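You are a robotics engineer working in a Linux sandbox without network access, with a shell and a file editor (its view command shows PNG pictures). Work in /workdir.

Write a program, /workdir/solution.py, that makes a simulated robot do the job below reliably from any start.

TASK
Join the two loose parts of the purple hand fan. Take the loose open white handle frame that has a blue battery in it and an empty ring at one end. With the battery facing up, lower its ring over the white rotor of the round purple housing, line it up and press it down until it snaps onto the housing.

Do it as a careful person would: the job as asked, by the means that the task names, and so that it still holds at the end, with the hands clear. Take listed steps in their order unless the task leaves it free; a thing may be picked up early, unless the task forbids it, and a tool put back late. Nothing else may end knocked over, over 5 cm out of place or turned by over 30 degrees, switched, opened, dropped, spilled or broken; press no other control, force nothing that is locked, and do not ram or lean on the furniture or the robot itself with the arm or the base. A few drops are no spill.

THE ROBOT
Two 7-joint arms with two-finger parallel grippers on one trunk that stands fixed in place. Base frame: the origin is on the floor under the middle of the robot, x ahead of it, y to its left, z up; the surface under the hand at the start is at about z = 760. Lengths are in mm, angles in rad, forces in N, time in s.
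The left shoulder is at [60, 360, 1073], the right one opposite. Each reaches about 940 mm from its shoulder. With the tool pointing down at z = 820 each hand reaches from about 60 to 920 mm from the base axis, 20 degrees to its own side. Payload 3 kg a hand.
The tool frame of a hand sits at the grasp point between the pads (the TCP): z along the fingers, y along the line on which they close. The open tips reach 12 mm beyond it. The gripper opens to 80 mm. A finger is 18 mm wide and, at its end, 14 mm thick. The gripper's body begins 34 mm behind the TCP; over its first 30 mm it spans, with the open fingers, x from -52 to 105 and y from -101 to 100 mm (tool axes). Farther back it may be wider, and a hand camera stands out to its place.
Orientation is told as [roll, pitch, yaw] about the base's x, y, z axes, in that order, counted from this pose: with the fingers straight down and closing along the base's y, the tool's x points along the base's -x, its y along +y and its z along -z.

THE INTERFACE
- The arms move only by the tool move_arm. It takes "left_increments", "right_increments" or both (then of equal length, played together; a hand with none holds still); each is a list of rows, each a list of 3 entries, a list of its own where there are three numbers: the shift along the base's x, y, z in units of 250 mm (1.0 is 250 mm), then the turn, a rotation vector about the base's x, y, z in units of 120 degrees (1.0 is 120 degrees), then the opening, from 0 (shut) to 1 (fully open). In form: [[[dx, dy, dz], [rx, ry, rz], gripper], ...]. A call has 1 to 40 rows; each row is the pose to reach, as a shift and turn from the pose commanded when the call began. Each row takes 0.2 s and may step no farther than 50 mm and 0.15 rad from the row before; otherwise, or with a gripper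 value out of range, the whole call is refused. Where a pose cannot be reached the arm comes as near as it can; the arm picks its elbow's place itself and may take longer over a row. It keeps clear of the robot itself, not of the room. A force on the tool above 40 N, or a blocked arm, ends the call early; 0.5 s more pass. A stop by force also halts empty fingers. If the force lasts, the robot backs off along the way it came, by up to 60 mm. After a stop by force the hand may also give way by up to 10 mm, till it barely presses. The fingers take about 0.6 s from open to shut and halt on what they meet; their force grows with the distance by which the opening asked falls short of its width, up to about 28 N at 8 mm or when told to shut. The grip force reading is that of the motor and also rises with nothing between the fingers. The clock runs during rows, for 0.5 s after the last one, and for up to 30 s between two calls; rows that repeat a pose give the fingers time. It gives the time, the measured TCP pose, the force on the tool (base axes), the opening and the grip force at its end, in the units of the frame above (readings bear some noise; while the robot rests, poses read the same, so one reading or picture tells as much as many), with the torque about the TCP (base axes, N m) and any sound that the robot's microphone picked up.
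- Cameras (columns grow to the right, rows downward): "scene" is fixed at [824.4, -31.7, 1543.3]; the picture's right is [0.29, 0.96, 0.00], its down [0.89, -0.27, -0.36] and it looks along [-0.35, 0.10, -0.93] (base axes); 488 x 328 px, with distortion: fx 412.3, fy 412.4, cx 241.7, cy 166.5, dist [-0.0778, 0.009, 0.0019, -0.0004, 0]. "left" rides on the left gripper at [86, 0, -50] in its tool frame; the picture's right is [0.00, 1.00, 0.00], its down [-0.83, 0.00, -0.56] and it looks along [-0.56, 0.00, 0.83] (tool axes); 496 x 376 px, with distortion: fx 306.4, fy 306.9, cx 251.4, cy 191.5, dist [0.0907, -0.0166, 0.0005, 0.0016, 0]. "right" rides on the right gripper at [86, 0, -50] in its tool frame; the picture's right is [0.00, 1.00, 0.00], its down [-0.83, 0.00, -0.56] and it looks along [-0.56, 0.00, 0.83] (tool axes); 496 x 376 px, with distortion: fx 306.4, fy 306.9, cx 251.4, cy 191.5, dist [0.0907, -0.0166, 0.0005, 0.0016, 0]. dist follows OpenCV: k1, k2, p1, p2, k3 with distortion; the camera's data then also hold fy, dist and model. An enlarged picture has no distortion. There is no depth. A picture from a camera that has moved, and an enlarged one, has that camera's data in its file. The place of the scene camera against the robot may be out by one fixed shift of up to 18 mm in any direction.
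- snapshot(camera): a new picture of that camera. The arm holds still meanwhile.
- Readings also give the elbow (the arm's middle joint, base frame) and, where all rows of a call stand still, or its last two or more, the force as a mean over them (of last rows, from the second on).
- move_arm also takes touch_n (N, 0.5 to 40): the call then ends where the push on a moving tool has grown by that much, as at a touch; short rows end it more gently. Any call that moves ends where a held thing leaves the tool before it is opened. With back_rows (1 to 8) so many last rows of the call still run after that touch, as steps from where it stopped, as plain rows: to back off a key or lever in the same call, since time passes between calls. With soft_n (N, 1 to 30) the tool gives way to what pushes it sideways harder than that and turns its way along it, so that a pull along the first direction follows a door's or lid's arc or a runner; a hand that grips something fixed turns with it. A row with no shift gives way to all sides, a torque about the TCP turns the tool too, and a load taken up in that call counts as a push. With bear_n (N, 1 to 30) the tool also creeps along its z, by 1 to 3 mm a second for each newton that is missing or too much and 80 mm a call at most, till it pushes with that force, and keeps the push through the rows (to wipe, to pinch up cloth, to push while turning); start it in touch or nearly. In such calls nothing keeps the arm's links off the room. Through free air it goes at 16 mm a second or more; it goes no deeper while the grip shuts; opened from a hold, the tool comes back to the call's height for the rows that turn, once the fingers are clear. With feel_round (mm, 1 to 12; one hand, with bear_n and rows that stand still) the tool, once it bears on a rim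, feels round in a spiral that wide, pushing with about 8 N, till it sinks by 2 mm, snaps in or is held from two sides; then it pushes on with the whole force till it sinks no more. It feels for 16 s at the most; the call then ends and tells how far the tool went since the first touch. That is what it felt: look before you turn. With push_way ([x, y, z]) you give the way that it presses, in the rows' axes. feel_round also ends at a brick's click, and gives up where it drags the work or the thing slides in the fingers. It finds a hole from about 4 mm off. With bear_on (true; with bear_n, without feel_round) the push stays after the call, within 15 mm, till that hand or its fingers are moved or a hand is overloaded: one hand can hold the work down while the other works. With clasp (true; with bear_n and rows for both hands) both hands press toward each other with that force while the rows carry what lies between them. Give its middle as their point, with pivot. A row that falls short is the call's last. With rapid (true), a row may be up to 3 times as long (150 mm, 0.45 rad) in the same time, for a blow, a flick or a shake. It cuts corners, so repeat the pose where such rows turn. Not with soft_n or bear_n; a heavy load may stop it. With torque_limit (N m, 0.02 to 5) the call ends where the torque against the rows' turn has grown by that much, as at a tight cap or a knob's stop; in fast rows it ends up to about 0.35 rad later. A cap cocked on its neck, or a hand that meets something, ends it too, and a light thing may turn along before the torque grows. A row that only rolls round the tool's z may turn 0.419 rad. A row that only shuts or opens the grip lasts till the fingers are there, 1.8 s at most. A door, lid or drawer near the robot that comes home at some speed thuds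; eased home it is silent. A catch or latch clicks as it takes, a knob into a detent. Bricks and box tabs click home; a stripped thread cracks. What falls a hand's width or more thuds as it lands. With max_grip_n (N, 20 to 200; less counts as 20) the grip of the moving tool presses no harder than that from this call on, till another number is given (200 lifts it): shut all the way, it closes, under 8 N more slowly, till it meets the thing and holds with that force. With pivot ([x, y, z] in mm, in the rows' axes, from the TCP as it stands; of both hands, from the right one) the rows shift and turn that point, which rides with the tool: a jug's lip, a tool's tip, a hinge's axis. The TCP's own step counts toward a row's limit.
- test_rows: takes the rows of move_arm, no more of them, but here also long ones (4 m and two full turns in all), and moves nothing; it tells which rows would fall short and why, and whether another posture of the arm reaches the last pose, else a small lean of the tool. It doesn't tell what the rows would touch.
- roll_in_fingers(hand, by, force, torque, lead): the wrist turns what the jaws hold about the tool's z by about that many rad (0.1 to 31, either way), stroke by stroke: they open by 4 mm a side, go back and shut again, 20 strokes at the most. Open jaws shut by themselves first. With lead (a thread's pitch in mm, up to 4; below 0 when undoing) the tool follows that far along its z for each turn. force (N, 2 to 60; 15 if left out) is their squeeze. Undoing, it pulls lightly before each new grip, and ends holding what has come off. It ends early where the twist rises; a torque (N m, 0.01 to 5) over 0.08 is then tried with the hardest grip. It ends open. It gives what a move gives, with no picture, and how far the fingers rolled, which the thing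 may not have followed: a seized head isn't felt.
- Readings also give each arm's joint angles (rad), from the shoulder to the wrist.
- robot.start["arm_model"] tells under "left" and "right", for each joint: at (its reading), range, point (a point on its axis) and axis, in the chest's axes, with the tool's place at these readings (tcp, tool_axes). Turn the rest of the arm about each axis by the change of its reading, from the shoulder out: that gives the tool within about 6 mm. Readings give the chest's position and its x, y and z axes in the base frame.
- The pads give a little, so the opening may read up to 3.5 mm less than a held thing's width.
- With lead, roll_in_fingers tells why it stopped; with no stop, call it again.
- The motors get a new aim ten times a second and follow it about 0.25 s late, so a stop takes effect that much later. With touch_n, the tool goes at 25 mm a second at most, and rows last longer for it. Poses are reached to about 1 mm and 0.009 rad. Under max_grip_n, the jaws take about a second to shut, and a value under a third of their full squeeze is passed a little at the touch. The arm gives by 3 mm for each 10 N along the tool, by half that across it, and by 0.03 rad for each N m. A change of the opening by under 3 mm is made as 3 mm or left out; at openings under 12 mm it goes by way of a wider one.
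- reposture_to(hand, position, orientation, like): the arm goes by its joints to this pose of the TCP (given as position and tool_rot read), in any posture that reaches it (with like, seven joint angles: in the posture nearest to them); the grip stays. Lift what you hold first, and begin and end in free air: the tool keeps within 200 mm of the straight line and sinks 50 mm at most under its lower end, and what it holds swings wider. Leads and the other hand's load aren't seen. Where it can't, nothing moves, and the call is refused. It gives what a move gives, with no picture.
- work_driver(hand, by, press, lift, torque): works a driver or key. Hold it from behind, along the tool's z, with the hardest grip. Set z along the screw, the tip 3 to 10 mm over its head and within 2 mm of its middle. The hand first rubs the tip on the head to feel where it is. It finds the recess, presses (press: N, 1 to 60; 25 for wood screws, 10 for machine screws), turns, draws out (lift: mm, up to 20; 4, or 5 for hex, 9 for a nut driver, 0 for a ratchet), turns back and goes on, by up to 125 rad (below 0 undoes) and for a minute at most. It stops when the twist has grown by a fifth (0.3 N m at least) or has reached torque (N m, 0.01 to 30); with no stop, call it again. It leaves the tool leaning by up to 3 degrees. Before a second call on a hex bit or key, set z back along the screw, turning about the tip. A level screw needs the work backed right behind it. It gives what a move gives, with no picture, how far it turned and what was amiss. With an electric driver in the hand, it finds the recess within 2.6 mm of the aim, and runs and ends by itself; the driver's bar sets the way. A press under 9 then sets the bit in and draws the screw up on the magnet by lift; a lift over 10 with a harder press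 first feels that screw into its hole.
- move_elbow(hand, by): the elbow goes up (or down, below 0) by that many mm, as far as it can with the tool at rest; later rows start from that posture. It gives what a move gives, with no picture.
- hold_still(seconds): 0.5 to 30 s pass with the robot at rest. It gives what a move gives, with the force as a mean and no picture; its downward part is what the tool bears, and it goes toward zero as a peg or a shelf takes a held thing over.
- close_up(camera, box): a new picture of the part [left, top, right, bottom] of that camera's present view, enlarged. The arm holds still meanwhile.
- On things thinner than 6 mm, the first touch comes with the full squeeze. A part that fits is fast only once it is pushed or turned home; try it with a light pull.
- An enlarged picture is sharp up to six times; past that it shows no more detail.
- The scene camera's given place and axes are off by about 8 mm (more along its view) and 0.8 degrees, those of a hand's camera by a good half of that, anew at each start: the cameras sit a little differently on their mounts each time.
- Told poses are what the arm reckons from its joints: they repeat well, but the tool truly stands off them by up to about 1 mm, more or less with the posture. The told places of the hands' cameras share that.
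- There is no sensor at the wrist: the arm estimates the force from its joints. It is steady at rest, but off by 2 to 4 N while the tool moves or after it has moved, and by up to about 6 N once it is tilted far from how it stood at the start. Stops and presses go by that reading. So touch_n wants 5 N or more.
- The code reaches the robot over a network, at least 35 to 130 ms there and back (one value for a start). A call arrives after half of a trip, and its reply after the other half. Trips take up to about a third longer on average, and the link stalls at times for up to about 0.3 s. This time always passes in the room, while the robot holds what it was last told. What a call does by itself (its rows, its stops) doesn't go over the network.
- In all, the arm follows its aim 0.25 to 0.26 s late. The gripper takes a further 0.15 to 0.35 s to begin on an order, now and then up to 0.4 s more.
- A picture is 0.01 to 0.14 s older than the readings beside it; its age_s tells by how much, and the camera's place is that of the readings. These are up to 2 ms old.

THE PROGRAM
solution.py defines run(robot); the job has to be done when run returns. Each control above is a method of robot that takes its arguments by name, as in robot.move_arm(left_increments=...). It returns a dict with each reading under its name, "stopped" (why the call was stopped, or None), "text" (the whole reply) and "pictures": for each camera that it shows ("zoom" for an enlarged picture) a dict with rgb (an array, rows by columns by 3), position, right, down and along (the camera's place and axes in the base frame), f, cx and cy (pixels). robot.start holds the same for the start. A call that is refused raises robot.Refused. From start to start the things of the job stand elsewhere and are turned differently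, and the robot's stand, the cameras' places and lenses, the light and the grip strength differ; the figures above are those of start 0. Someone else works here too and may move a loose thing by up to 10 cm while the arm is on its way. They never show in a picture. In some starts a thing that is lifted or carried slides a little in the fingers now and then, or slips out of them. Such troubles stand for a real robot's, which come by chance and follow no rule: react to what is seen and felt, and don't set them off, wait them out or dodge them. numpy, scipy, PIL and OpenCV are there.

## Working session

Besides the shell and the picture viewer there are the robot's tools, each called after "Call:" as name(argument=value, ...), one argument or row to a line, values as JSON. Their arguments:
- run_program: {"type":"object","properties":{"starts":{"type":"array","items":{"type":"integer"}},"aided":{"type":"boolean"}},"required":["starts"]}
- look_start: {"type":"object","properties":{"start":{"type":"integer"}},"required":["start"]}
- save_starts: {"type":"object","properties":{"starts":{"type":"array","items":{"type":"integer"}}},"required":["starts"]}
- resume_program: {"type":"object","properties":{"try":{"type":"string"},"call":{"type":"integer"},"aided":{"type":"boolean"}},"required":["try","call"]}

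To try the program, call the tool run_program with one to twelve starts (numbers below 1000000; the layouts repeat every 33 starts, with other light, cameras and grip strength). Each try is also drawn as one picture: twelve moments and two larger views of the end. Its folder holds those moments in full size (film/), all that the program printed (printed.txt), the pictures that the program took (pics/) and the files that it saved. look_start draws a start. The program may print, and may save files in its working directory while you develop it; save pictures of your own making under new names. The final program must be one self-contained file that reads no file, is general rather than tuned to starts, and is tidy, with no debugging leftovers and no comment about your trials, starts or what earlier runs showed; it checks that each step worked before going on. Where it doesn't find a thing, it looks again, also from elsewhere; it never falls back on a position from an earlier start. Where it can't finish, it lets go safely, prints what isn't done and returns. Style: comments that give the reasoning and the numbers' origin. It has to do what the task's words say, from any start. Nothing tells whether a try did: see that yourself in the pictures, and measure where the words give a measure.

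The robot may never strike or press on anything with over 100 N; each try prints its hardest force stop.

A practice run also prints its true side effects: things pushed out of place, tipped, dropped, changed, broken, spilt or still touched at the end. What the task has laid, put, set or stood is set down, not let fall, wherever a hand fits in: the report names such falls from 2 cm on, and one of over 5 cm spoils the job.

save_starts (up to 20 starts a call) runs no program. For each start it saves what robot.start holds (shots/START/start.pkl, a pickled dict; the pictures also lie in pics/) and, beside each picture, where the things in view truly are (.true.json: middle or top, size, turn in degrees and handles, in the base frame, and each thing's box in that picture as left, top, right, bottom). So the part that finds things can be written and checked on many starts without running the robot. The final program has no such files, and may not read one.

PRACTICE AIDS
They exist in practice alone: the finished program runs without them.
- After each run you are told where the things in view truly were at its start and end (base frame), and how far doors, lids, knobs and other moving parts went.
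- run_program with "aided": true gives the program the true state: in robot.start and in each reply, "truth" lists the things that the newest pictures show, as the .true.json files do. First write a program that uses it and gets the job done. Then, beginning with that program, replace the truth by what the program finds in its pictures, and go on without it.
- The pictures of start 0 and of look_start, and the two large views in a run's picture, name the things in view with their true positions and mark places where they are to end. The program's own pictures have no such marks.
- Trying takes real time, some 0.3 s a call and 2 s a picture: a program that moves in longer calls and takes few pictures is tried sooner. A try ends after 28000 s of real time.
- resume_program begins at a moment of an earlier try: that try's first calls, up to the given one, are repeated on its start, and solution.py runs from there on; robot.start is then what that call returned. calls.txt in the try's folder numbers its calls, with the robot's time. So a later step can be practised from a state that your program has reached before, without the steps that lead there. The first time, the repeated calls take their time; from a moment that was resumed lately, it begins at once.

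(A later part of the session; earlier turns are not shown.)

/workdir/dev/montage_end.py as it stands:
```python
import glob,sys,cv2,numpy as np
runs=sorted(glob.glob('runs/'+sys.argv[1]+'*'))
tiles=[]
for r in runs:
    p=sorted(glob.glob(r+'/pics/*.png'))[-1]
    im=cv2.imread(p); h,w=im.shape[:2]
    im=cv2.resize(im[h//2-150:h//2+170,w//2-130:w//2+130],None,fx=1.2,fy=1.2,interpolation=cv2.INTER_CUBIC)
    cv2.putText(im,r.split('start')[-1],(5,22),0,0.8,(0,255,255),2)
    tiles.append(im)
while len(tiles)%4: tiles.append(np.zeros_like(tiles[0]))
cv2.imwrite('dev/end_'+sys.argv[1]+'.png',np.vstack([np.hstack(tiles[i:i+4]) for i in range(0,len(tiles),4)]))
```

```bash
cd /workdir && md5sum solution.py dev/final_candidate_2.py && ls && ls dev && cat dev/src/p6_plan.py
```

```text
0f587d7399d2d48d6c5abd4430c464cd  solution.py
0f587d7399d2d48d6c5abd4430c464cd  dev/final_candidate_2.py
__pycache__
dev
pics
runs
shots
solution.py
start0
base.py
build.sh
crops.py
ed.py
end_039.png
exp.json
final_candidate_1.py
final_candidate_2.py
flat145.py
lg.sh
lg2.sh
lib.py
m.png
m2.png
mapcache
maps.py
maps_p.py
mont.py
montage_end.py
off005.npy
ov.py
patch1.py
scene0.png
scene1.png
scene2.png
scene3.png
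src
src_ctx10a
src_ctx4
src_ctx6
src_ctx7a
src_ctx8a
src_ctx9a
summ.py
t1.py
t_bar.py
t_bat.py
t_cache.py
t_cached.py
t_coarse.py
t_crash.py
t_crop.py
t_dbg.py
t_dbg2.py
t_feat.py
t_fits.py
t_guess.py
t_held.py
t_held2.py
t_held3.py
t_hfit.py
t_l2.py
t_map.py
t_mapdiff.py
t_maps3.py
t_moved.py
t_plans.py
t_plans_all.py
t_rail.py
t_refit.py
t_rest.py
t_ring.py
t_rot.py
t_routes.py
t_sc.py
t_side.py
t_slips.py
t_slips2.py
t_why.py
t_why2.py
t_yaw.py
tri.py
x_debug.py
x_exp.py
x_grip.py
x_kin.py
x_nothing.py
x_nudge.py
x_nudge2.py
x_seat.py
x_side.py
# ---------------------------------------------------------------------------------- planning

NARROW, WIDE = 46.0, 74.0         # openings: round the handle or the rotor; round the housing
GRIP_AT = 56.0                    # behind the frame's button, and the whole ring stays in view
GRIPS_AT = (GRIP_AT, 70, 84, 98, 112, 124)       # these will do just to lay it somewhere else
SEAT_Z = 14.0                     # height of the frame's floor with its ring in the housing
HOVER_Z = ROTOR_Z + 10
DETOUR = 12                       # cost of laying the frame down on the way
LEANS = RAD([0, 7, 14, 20, -7, -13, -17, -21])   # any more and the hand meets the battery or rotor
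# The housing should stay within the task's 30 degrees and 50 mm, and joining moves it by up to
# 4 degrees and 3 mm more. A wide swing is only for when the handle has no room otherwise.
MOST_SWING, WIDE_SWING = RAD(26), RAD(50)
SWINGS = np.r_[np.linspace(-MOST_SWING, MOST_SWING, 7), -WIDE_SWING, WIDE_SWING]
SLIDES = (0, -13, -22, -30, -38, 10, 20)
FOOTPRINT = np.concatenate([circle(RING_OUT, RING_FOOT)[::3], block(np.linspace(25, TAIL, 12), [-17, 0, 17], [0])])

Hold = namedtuple("Hold", "arm lean at")                   # how a hand holds the frame
Shift = namedtuple("Shift", "arm grip path")               # the housing's way to a better place
Press = namedtuple("Press", "arm lean angle")              # the hand on the ring; angle to the handle
Plan = namedtuple("Plan", "cost shift hold direct press")


def cheapest(options):
    """The possible ones of some (cost, ...), the cheapest first."""
    return sorted((option for option in options if np.isfinite(option[0])), key=lambda option: option[0])


def best_of(options):
    return next(iter(cheapest(options)), (np.inf, None))


def lean_cost(pitch):
    """Upright is best. Leaning back, the camera comes close to the ring and sees it less well."""
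    return 9 * pitch if pitch > 0 else 100 * pitch ** 2 + 120 * max(-pitch - RAD(17), 0)


def hand_points(opening):
    """The undersides of fingers, body and camera, in the tool's axes."""
    def fingers(ys, z):
        ys = opening / 2 + np.array(ys)
        return block([-9, -3, 3, 9], np.r_[ys, -ys], [z])
    camera = block(np.linspace(70, 105, 5), np.linspace(-22, 22, 6), [-34])     # its face slants up from there
    return np.concatenate([fingers([2, 8, 14], FINGER_TIP), fingers([20], -10), fingers([28], -25),
                           block(np.linspace(-40, 40, 11), np.linspace(-101, 101, 26), [-34]),
                           camera + np.outer(105 - camera[:, 0], [0, 0, -np.tan(CAMERA_SLANT)])])


def holding(frame, hold):
    """The stance that holds the frame's side walls, the fingertips 3.5 mm over its floor."""
    height = 3.5 + FINGER_TIP * np.cos(hold.lean) + 9 * abs(np.sin(hold.lean))
    return Stance(place(frame, [hold.at, 0, height]), heading(frame), hold.lean + pitch_of(frame))


def pressing(housing, press):
    """The stance that has two fingertips on the ring, left and right of the rotor."""
    tips = Stance(housing.p + (SEAT_Z + RING_Z) * UP, heading(housing) + press.angle, press.lean)
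    # A leaning finger touches with its corner, which belongs over the ring's middle.
    return tips._replace(p=place(tips.pose, [7 * (press.lean > 0), 0, -FINGER_TIP]))


def lifted(pose, mm):
    return Pose(pose.p + mm * UP, pose.R)


def close_to(a, b, within):
    """Whether two standing poses differ by less than so many mm and so many degrees."""
    off = chain(inverse(a), b)
    return np.linalg.norm(off.p) < within and abs(heading(off)) < RAD(within)


def standing(pose, table):
    """The pose set upright on the table."""
    return Pose(np.r_[pose.p[:2], table], turn("z", heading(pose)))


def shifted(housing, angle, slide):
    """The housing swung round its cooling plate and slid toward it.

    The plate trails on its leads. It hardly turns or moves while the housing swings by up to 50
    degrees about a point 28 mm toward it, and goes up to 38 mm away from it or 20 mm nearer.
    """
    return nudge(housing, np.r_[slide * way(PLATE_WAY), 0, 0, angle], 28 * way(PLATE_WAY))


def shift_cost(home, angle, slide):
    """The motor's plug is dragged like the middle of its lead, and must stay within 50 mm of its place."""
    drag = np.linalg.norm(place(shifted(home, angle, slide), LEAD_MIDDLE) - place(home, LEAD_MIDDLE))
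    return 6 + 5 * abs(angle) + 70 * (abs(angle) > MOST_SWING) + abs(slide) / 10 + 3 * max(drag - 34, 0)


class Planner:
    # Once let go, the handle slopes from the housing down to the table.
    HANDLE = block(np.linspace(36, TAIL, 20), np.linspace(-WALL_OUT, WALL_OUT, 7), [0])
    HANDLE[:, 2] = SEAT_Z * (TAIL - HANDLE[:, 0]) / (TAIL - RIM_OUT)

    def __init__(self, arms, table_map, housing, frame):
        self.arms, self.map, self.housing, self.frame = arms, table_map, housing, frame
        self.on_things = table_map.obstacles(0)
        self.in_things = table_map.obstacles(4)
        self.near_things = table_map.obstacles(14)
        self.in_things_or_housing = table_map.obstacles(4, housing=housing)
        self.in_things_or_frame = table_map.obstacles(4, frame=frame)

    def hand_cost(self, arm, stance, opening, depth_in):
        blocked = depth_in(place(stance.pose, hand_points(opening))) > -2
        return np.inf if blocked else arm.strain(stance)

    def room_cost(self, housing):
        """How badly the handle would lie on a housing that stands like this."""
        # The tail has to come down on the table, and the housing has to stand on it.
        inside = self.map.inside[self.map.cells(place(housing, [[TAIL - 4, 0, 0], [95, 0, 0], [0, 0, 0]]))]
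        level = place(lifted(housing, SEAT_Z), self.HANDLE * [1, 1, 0])
        if inside[1] < 8 or inside[2] < 24 or self.on_things(level) > 0:
            return np.inf
        # Over something low is a last resort: a plain white thing shows only by its low outline.
        sloping = place(housing, self.HANDLE)
        return (40 * (self.in_things(level) > 0) + 100 * (self.in_things(sloping) > 5)
                + 12 * (self.near_things(sloping) > 5) + 12 * (inside[0] < 8))

    def pick_cost(self, frame, hold):
        if np.linalg.norm((place(frame, [hold.at, 0, 0]) - hold.arm.shoulder)[:2]) > 805 + 230 * abs(hold.lean):
            return np.inf                         # plainly too far, which saves working out the posture
        return self.hand_cost(hold.arm, holding(frame, hold), NARROW, self.in_things_or_housing)

    def press(self, housing):
        """The best (cost, Press)."""
        presses = [Press(arm, lean, angle) for arm in self.arms for lean in RAD([0, 8, 16])
                   for angle in RAD([0, 25, -25, 180, 155, -155])]
        return best_of((self.hand_cost(press.arm, pressing(housing, press), NARROW, self.in_things)
                        + lean_cost(press.lean) + 0.5 * abs(np.sin(press.angle)) + 0.3 * (abs(press.angle) > 1), press)
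                       for press in presses)

    def shift(self, goal):
        """The best (cost, Shift) that takes the housing by its wall, clear of the notch."""
        change = chain(inverse(self.housing), goal)
        pivot = 28 * way(PLATE_WAY)
        step = np.r_[place(change, pivot) - pivot, 0, 0, heading(change)]
        path = [nudge(self.housing, step * k, pivot) for k in np.linspace(0, 1, 7)]
        if any(self.in_things_or_frame(place(pose, circle(RIM_OUT, 3))) > 5 for pose in path[1:]):
            return np.inf, None
        options = []
        for arm in self.arms:
            for angle in RAD([0, 25, -25, 180, 155, -155]):
                for pitch in RAD([0, 10, -10, 18]):
                    stances = [Stance(pose.p + RIM_Z * UP, heading(self.housing) + step[5] * k + angle, pitch)
                               for pose, k in zip(path, np.linspace(0, 1, 7))]
                    # The wrist cannot pass its stop with the housing in the fingers.
                    if np.ptp([arm.unwound(s).yaw - s.yaw for s in stances]) < 1:
                        cost = max(self.hand_cost(arm, s, WIDE, self.in_things_or_frame) for s in stances[::3])
                        options.append((cost + lean_cost(pitch), Shift(arm, stances[0], stances)))
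        return best_of(options)

    def seating_holds(self, housing):
        """(cost, Hold) for the ways to hold the frame over a housing that stands like this."""
        options = []
        for hold in [Hold(arm, lean, GRIP_AT) for arm in self.arms for lean in LEANS]:
            seat, hover = (holding(lifted(housing, z), hold) for z in (SEAT_Z, HOVER_Z))
            cost = max(self.hand_cost(hold.arm, seat, NARROW, self.in_things), hold.arm.strain(hover))
            options.append((cost + lean_cost(hold.lean), hold))
        return cheapest(options)

    def picking_holds(self):
        """(cost, Hold) for the ways to pick the frame up where it lies."""
        holds = [Hold(arm, lean, at) for arm in self.arms for lean in LEANS[:4] for at in GRIPS_AT]
        return cheapest((self.pick_cost(self.frame, hold) + lean_cost(hold.lean) + abs(hold.at - BALANCE_AT) / 15, hold)
                        for hold in holds)

    def rescue_hold(self):
        """For a frame that may lie anyhow: at its balance point, the camera leaning clear of the ring."""
        holds = [Hold(arm, lean, at) for arm in self.arms for lean in LEANS for at in GRIPS_AT]
        return best_of((self.pick_cost(self.frame, hold) + 30 * abs(hold.lean - RAD(14))
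                        + abs(hold.at - BALANCE_AT) / 10, hold) for hold in holds)[1]

    def best_hold(self, housing):
        """(cost, Hold, whether the frame can be taken straight from where it lies)."""
        options = []
        for cost, hold in self.seating_holds(housing):
            fetch = self.pick_cost(self.frame, hold)
            options.append((cost + min(fetch, DETOUR), hold, fetch < DETOUR))
        return min(options, key=lambda option: option[0], default=(np.inf, None, False))

    def plan(self, home):
        """The cheapest way to join the parts; the housing stays within safe moves from home."""
        moved = not close_to(self.housing, home, 5)       # then only real need moves it again
        places = [(0, self.housing)]
        for angle in SWINGS:
            for slide in SLIDES:
                goal = shifted(home, angle, slide)
                stays = close_to(goal, self.housing, 2.5)     # no shift is more exact than that
                places.append((1 if stays else 24 * moved + shift_cost(home, angle, slide), goal))
        best = Plan(np.inf, None, None, False, None)
        for cost, goal in cheapest((cost + self.room_cost(goal), goal) for cost, goal in places):
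            if cost >= best.cost:
                break
            hold_cost, hold, direct = self.best_hold(goal)
            if cost + hold_cost < best.cost:
                press_cost, press = self.press(goal)
                grip_cost, shift = (0, None) if close_to(goal, self.housing, 2.5) else self.shift(goal)
                cost += hold_cost + press_cost + grip_cost
                if cost < best.cost:
                    best = Plan(cost, shift, hold, direct, press)
        return best if best.hold else None

    def fall_cost(self, frame):
        """How badly the frame would land if it slipped out of the fingers here."""
        frame = standing(frame, self.map.table)
        u, v, _ = place(inverse(frame), self.housing.p)
        # On the housing it stays upright only if its ring comes straight at the rotor.
        on_housing = -45 < u < TAIL + 20 and abs(v) < 48 and (abs(v) > 10 or u > 15)
        on_things = self.in_things(place(frame, FOOTPRINT * [1, 1, 0])) > 12
        off_table = self.map.inside[self.map.cells(place(frame, [[0, 0, 0], [BALANCE_AT, 0, 0]]))].min() < 15
        return 1 * on_housing + 1 * on_things + 3 * off_table

    def route(self, arm, goal, in_hand):
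        """Level stances, 16 mm apart, on the safest way to carry the frame to the goal."""
        start = arm.aim._replace(p=np.r_[arm.aim.p[:2], goal.p[2]])
        corners = [goal._replace(p=goal.p + turn("z", goal.yaw) @ offset)
                   for offset in block(*[[65, -65, 0, 130, -130]] * 2, [0])]
        behind = goal._replace(p=goal.p + 65 * way(goal.yaw))
        detours = [[]] + [[c] for c in corners] + [[c, behind] for c in corners]
        options = []
        for via in detours:
            route = [start] + path_through([start, *via, goal], 16)
            cost = sum(0.15 + self.fall_cost(chain(s.pose, in_hand)) for s in route)
            options.append((cost + sum(map(arm.strain, via)), route))
        return best_of(options)[1]

    def bare_spots(self, frame, keep_off):
        """(cost, pose) of places near the frame where it could lie, keep_off from the housing."""
        footprint = np.concatenate([block(np.linspace(-34, TAIL + 6, 24), np.linspace(-32, 32, 9), [0]),
                                    block([GRIP_AT - 12, GRIP_AT + 12], [-44, 44], [0])])
        # The frame balances well ahead of its last 25 mm, so these may hang over the table's edge.
        support = block([-RING_OUT, TAIL - 25, TAIL + 10], [-WALL_OUT, WALL_OUT], [0])
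        empty = self.map.bare | (self.map.inside < 6)
        middle_now = place(frame, [65, 0, 0])
        middles = level_grid(middle_now, 400, 15, self.map.table).reshape(-1, 3)
        options = []
        for angle in RAD(np.arange(-165, 181, 15)):
            R = turn("z", heading(frame) + angle)
            origins = middles - R @ [65, 0, 0]
            inside = self.map.inside[self.map.cells(origins[:, None] + support @ R.T)]
            origins, inside = (a[inside[:, :4].min(1) > 4] for a in (origins, inside))
            points = origins[:, None] + footprint @ R.T
            free = (empty[self.map.cells(points)].mean(1) > 0.99) & (self.near_things(points) < 0)
            free &= np.linalg.norm(points - self.housing.p, axis=2).min(1) > keep_off
            ways = np.linspace(middle_now, origins + R @ [65, 0, 0], 10)[..., :2]
            over_housing = np.linalg.norm(ways[3:] - self.housing.p[:2], axis=2).min(0) < 60
            costs = (np.linalg.norm(ways[-1] - ways[0], axis=1) / 60 + abs(angle) + 3 * over_housing
                     + 3 * (1 - ramp(inside.min(1), 0, 15)))
            options += [(cost, Pose(origin, R)) for cost, origin in zip(costs[free], origins[free])]
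        return cheapest(options)

    def resting_place(self, frame, keep_off, *choices):
        """The best bare spot that one hold out of each choice can reach, and the first of these holds."""
        best = (np.inf, None, None)
        least = sum(choice[0][0] for choice in choices) if all(choices) else np.inf
        for cost, pose in self.bare_spots(frame, keep_off):
            if cost + least >= best[0]:
                break
            picks = []
            for choice in choices:
                picks += cheapest((extra + self.pick_cost(pose, hold), hold) for extra, hold in choice)[:1]
            if len(picks) == len(choices) and cost + sum(extra for extra, _ in picks) < best[0]:
                best = (cost + sum(extra for extra, _ in picks), pose, picks[0][1])
        return best[1:]
```

```bash
cd /workdir; cat dev/t_cached.py; cat dev/build.sh
```

```text
exec(open('dev/lib.py').read())
import time
from multiprocessing import Pool
if os.environ.get('PATCH'): exec(open(os.environ['PATCH']).read())
def cached(p):
    D,table,h,f=pickle.load(open(p,'rb')); M=TableMap.__new__(TableMap); M.__dict__.update(D)
    M.grid=level_grid((650,0),(550,900),M.CELL,table); return M,table,Pose(*h),Pose(*f)
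def lay(p): return int(p.split('start')[1][:-4])%33
def one(p):
    M,table,h,f=cached(p); home=h
    r=FakeRobot(lay(p)); arms=[Arm(r,'left'),Arm(r,'right')]
    t=time.process_time(); s='L%d %s'%(lay(p),p.split('start')[1][:-4]); any_shift=False
    for _ in range(4):
        P=Planner(arms,M,h,f); pl=P.plan(home)
        if pl is None: s+=' NOPLAN'; any_shift=True; break
        if pl.shift:
            any_shift=True
            a,b=pl.shift.path[0],pl.shift.path[-1]; h=Pose(np.r_[b.p[:2],table],turn('z',b.yaw-a.yaw)@h.R)
            uv=place(inverse(home),h.p)
            s+=f' shift({pl.shift.arm.side[0]}{np.degrees(a.pitch):.0f},{uv[0]:.0f}/{uv[1]:.0f}={np.linalg.norm(b.p-a.p):.0f}mm,{np.degrees(b.yaw-a.yaw):.0f}deg,c{pl.cost:.0f})'
        elif not pl.direct:
            spot,hold=P.resting_place(f,RIM_OUT+15,P.picking_holds()[:6],P.seating_holds(h)[:6])
            if spot is None: s+=' NOREST'; any_shift=True; break
            s+=' relay'; f=spot
        else: s+=f' join({pl.hold.arm.side[0]}{np.degrees(pl.hold.lean):.0f},c{pl.cost:.0f},room{P.room_cost(h)})'; break
    return s+f' {time.process_time()-t:.0f}s' if any_shift or os.environ.get('ALL') else None
if __name__=='__main__':
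    ps=sorted(glob.glob('dev/mapcache/*.pkl'),key=lay)
    if sys.argv[1:]: ps=[p for p in ps if str(lay(p)) in sys.argv[1:]]
    with Pool(2) as p:
        for l in p.imap(one,ps):
            if l: print(l,flush=True)
#!/bin/bash
# usage: build.sh [extra files]  -> solution.py
cd /workdir; python - "$@" <<'P'
import glob,sys
parts=sorted(glob.glob('dev/src/p[0-9]_*.py'))+sys.argv[1:]
open('solution.py','w').write('\n\n'.join(open(f).read().rstrip('\n')+'\n' for f in parts))
P
python -m py_compile solution.py && wc -l solution.py
```

```bash
cd /workdir && ls dev/mapcache | tr '\n' ' '; ls runs | tail -20; OMP_NUM_THREADS=1 python dev/t_cached.py 2; cat dev/t_cache.py; python dev/montage_end.py 050
```

```text
026_start13.pkl 026_start14.pkl 028_start24.pkl 028_start25.pkl 028_start26.pkl 028_start27.pkl 028_start29.pkl 028_start32.pkl 029_start66.pkl 029_start67.pkl 029_start68.pkl 029_start69.pkl 029_start70.pkl 029_start71.pkl 029_start72.pkl 029_start73.pkl 029_start74.pkl 029_start75.pkl 029_start76.pkl 029_start77.pkl 032_start78.pkl 032_start79.pkl 032_start80.pkl 032_start81.pkl 032_start82.pkl 032_start83.pkl 032_start84.pkl 032_start85.pkl 032_start86.pkl 032_start87.pkl 032_start88.pkl 032_start89.pkl 033_start100.pkl 033_start101.pkl 033_start90.pkl 033_start91.pkl 033_start92.pkl 033_start93.pkl 033_start94.pkl 033_start95.pkl 033_start96.pkl 033_start98.pkl 033_start99.pkl 035_start102.pkl 035_start103.pkl 035_start104.pkl 035_start105.pkl 035_start106.pkl 035_start107.pkl 035_start108.pkl 035_start112.pkl 035_start113.pkl 035_start124.pkl 035_start125.pkl 035_start130.pkl 045_start145
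046_start145
047_start113
048_start145
049_start101
049_start113
049_start145
049_start68
050_start132
050_start133
050_start134
050_start135
050_start136
050_start137
050_start138
050_start139
050_start140
050_start141
050_start178
050_start179
L2 101 shift(r0,-29/24=37mm,26deg,c93) relay join(r0,c12,room12) 3s
L2 68 shift(r0,-25/17=30mm,26deg,c68) relay join(r0,c12,room12) 3s
exec(open('dev/lib.py').read())
from multiprocessing import Pool
def one(d):
    es=[e for e in pickle.load(open(d+'/log.pkl','rb')) if e[0]=='plan']
    if not es: return d
    sv,table,h,f,home=unplan(es[0])
    M=TableMap(sv,table,h,f); D={k:v for k,v in M.__dict__.items() if k!='grid'}
    D['inside']=D['inside'].astype('f4')
    pickle.dump((D,table,tuple(h),tuple(f)),open('dev/mapcache/'+os.path.basename(d)+'.pkl','wb'))
ds=[d for a in sys.argv[1:] for d in sorted(glob.glob('/workdir/runs/%s'%a)) if os.path.exists(d+'/log.pkl')]
with Pool(2) as p: print([x for x in p.imap(one,ds) if x])
```

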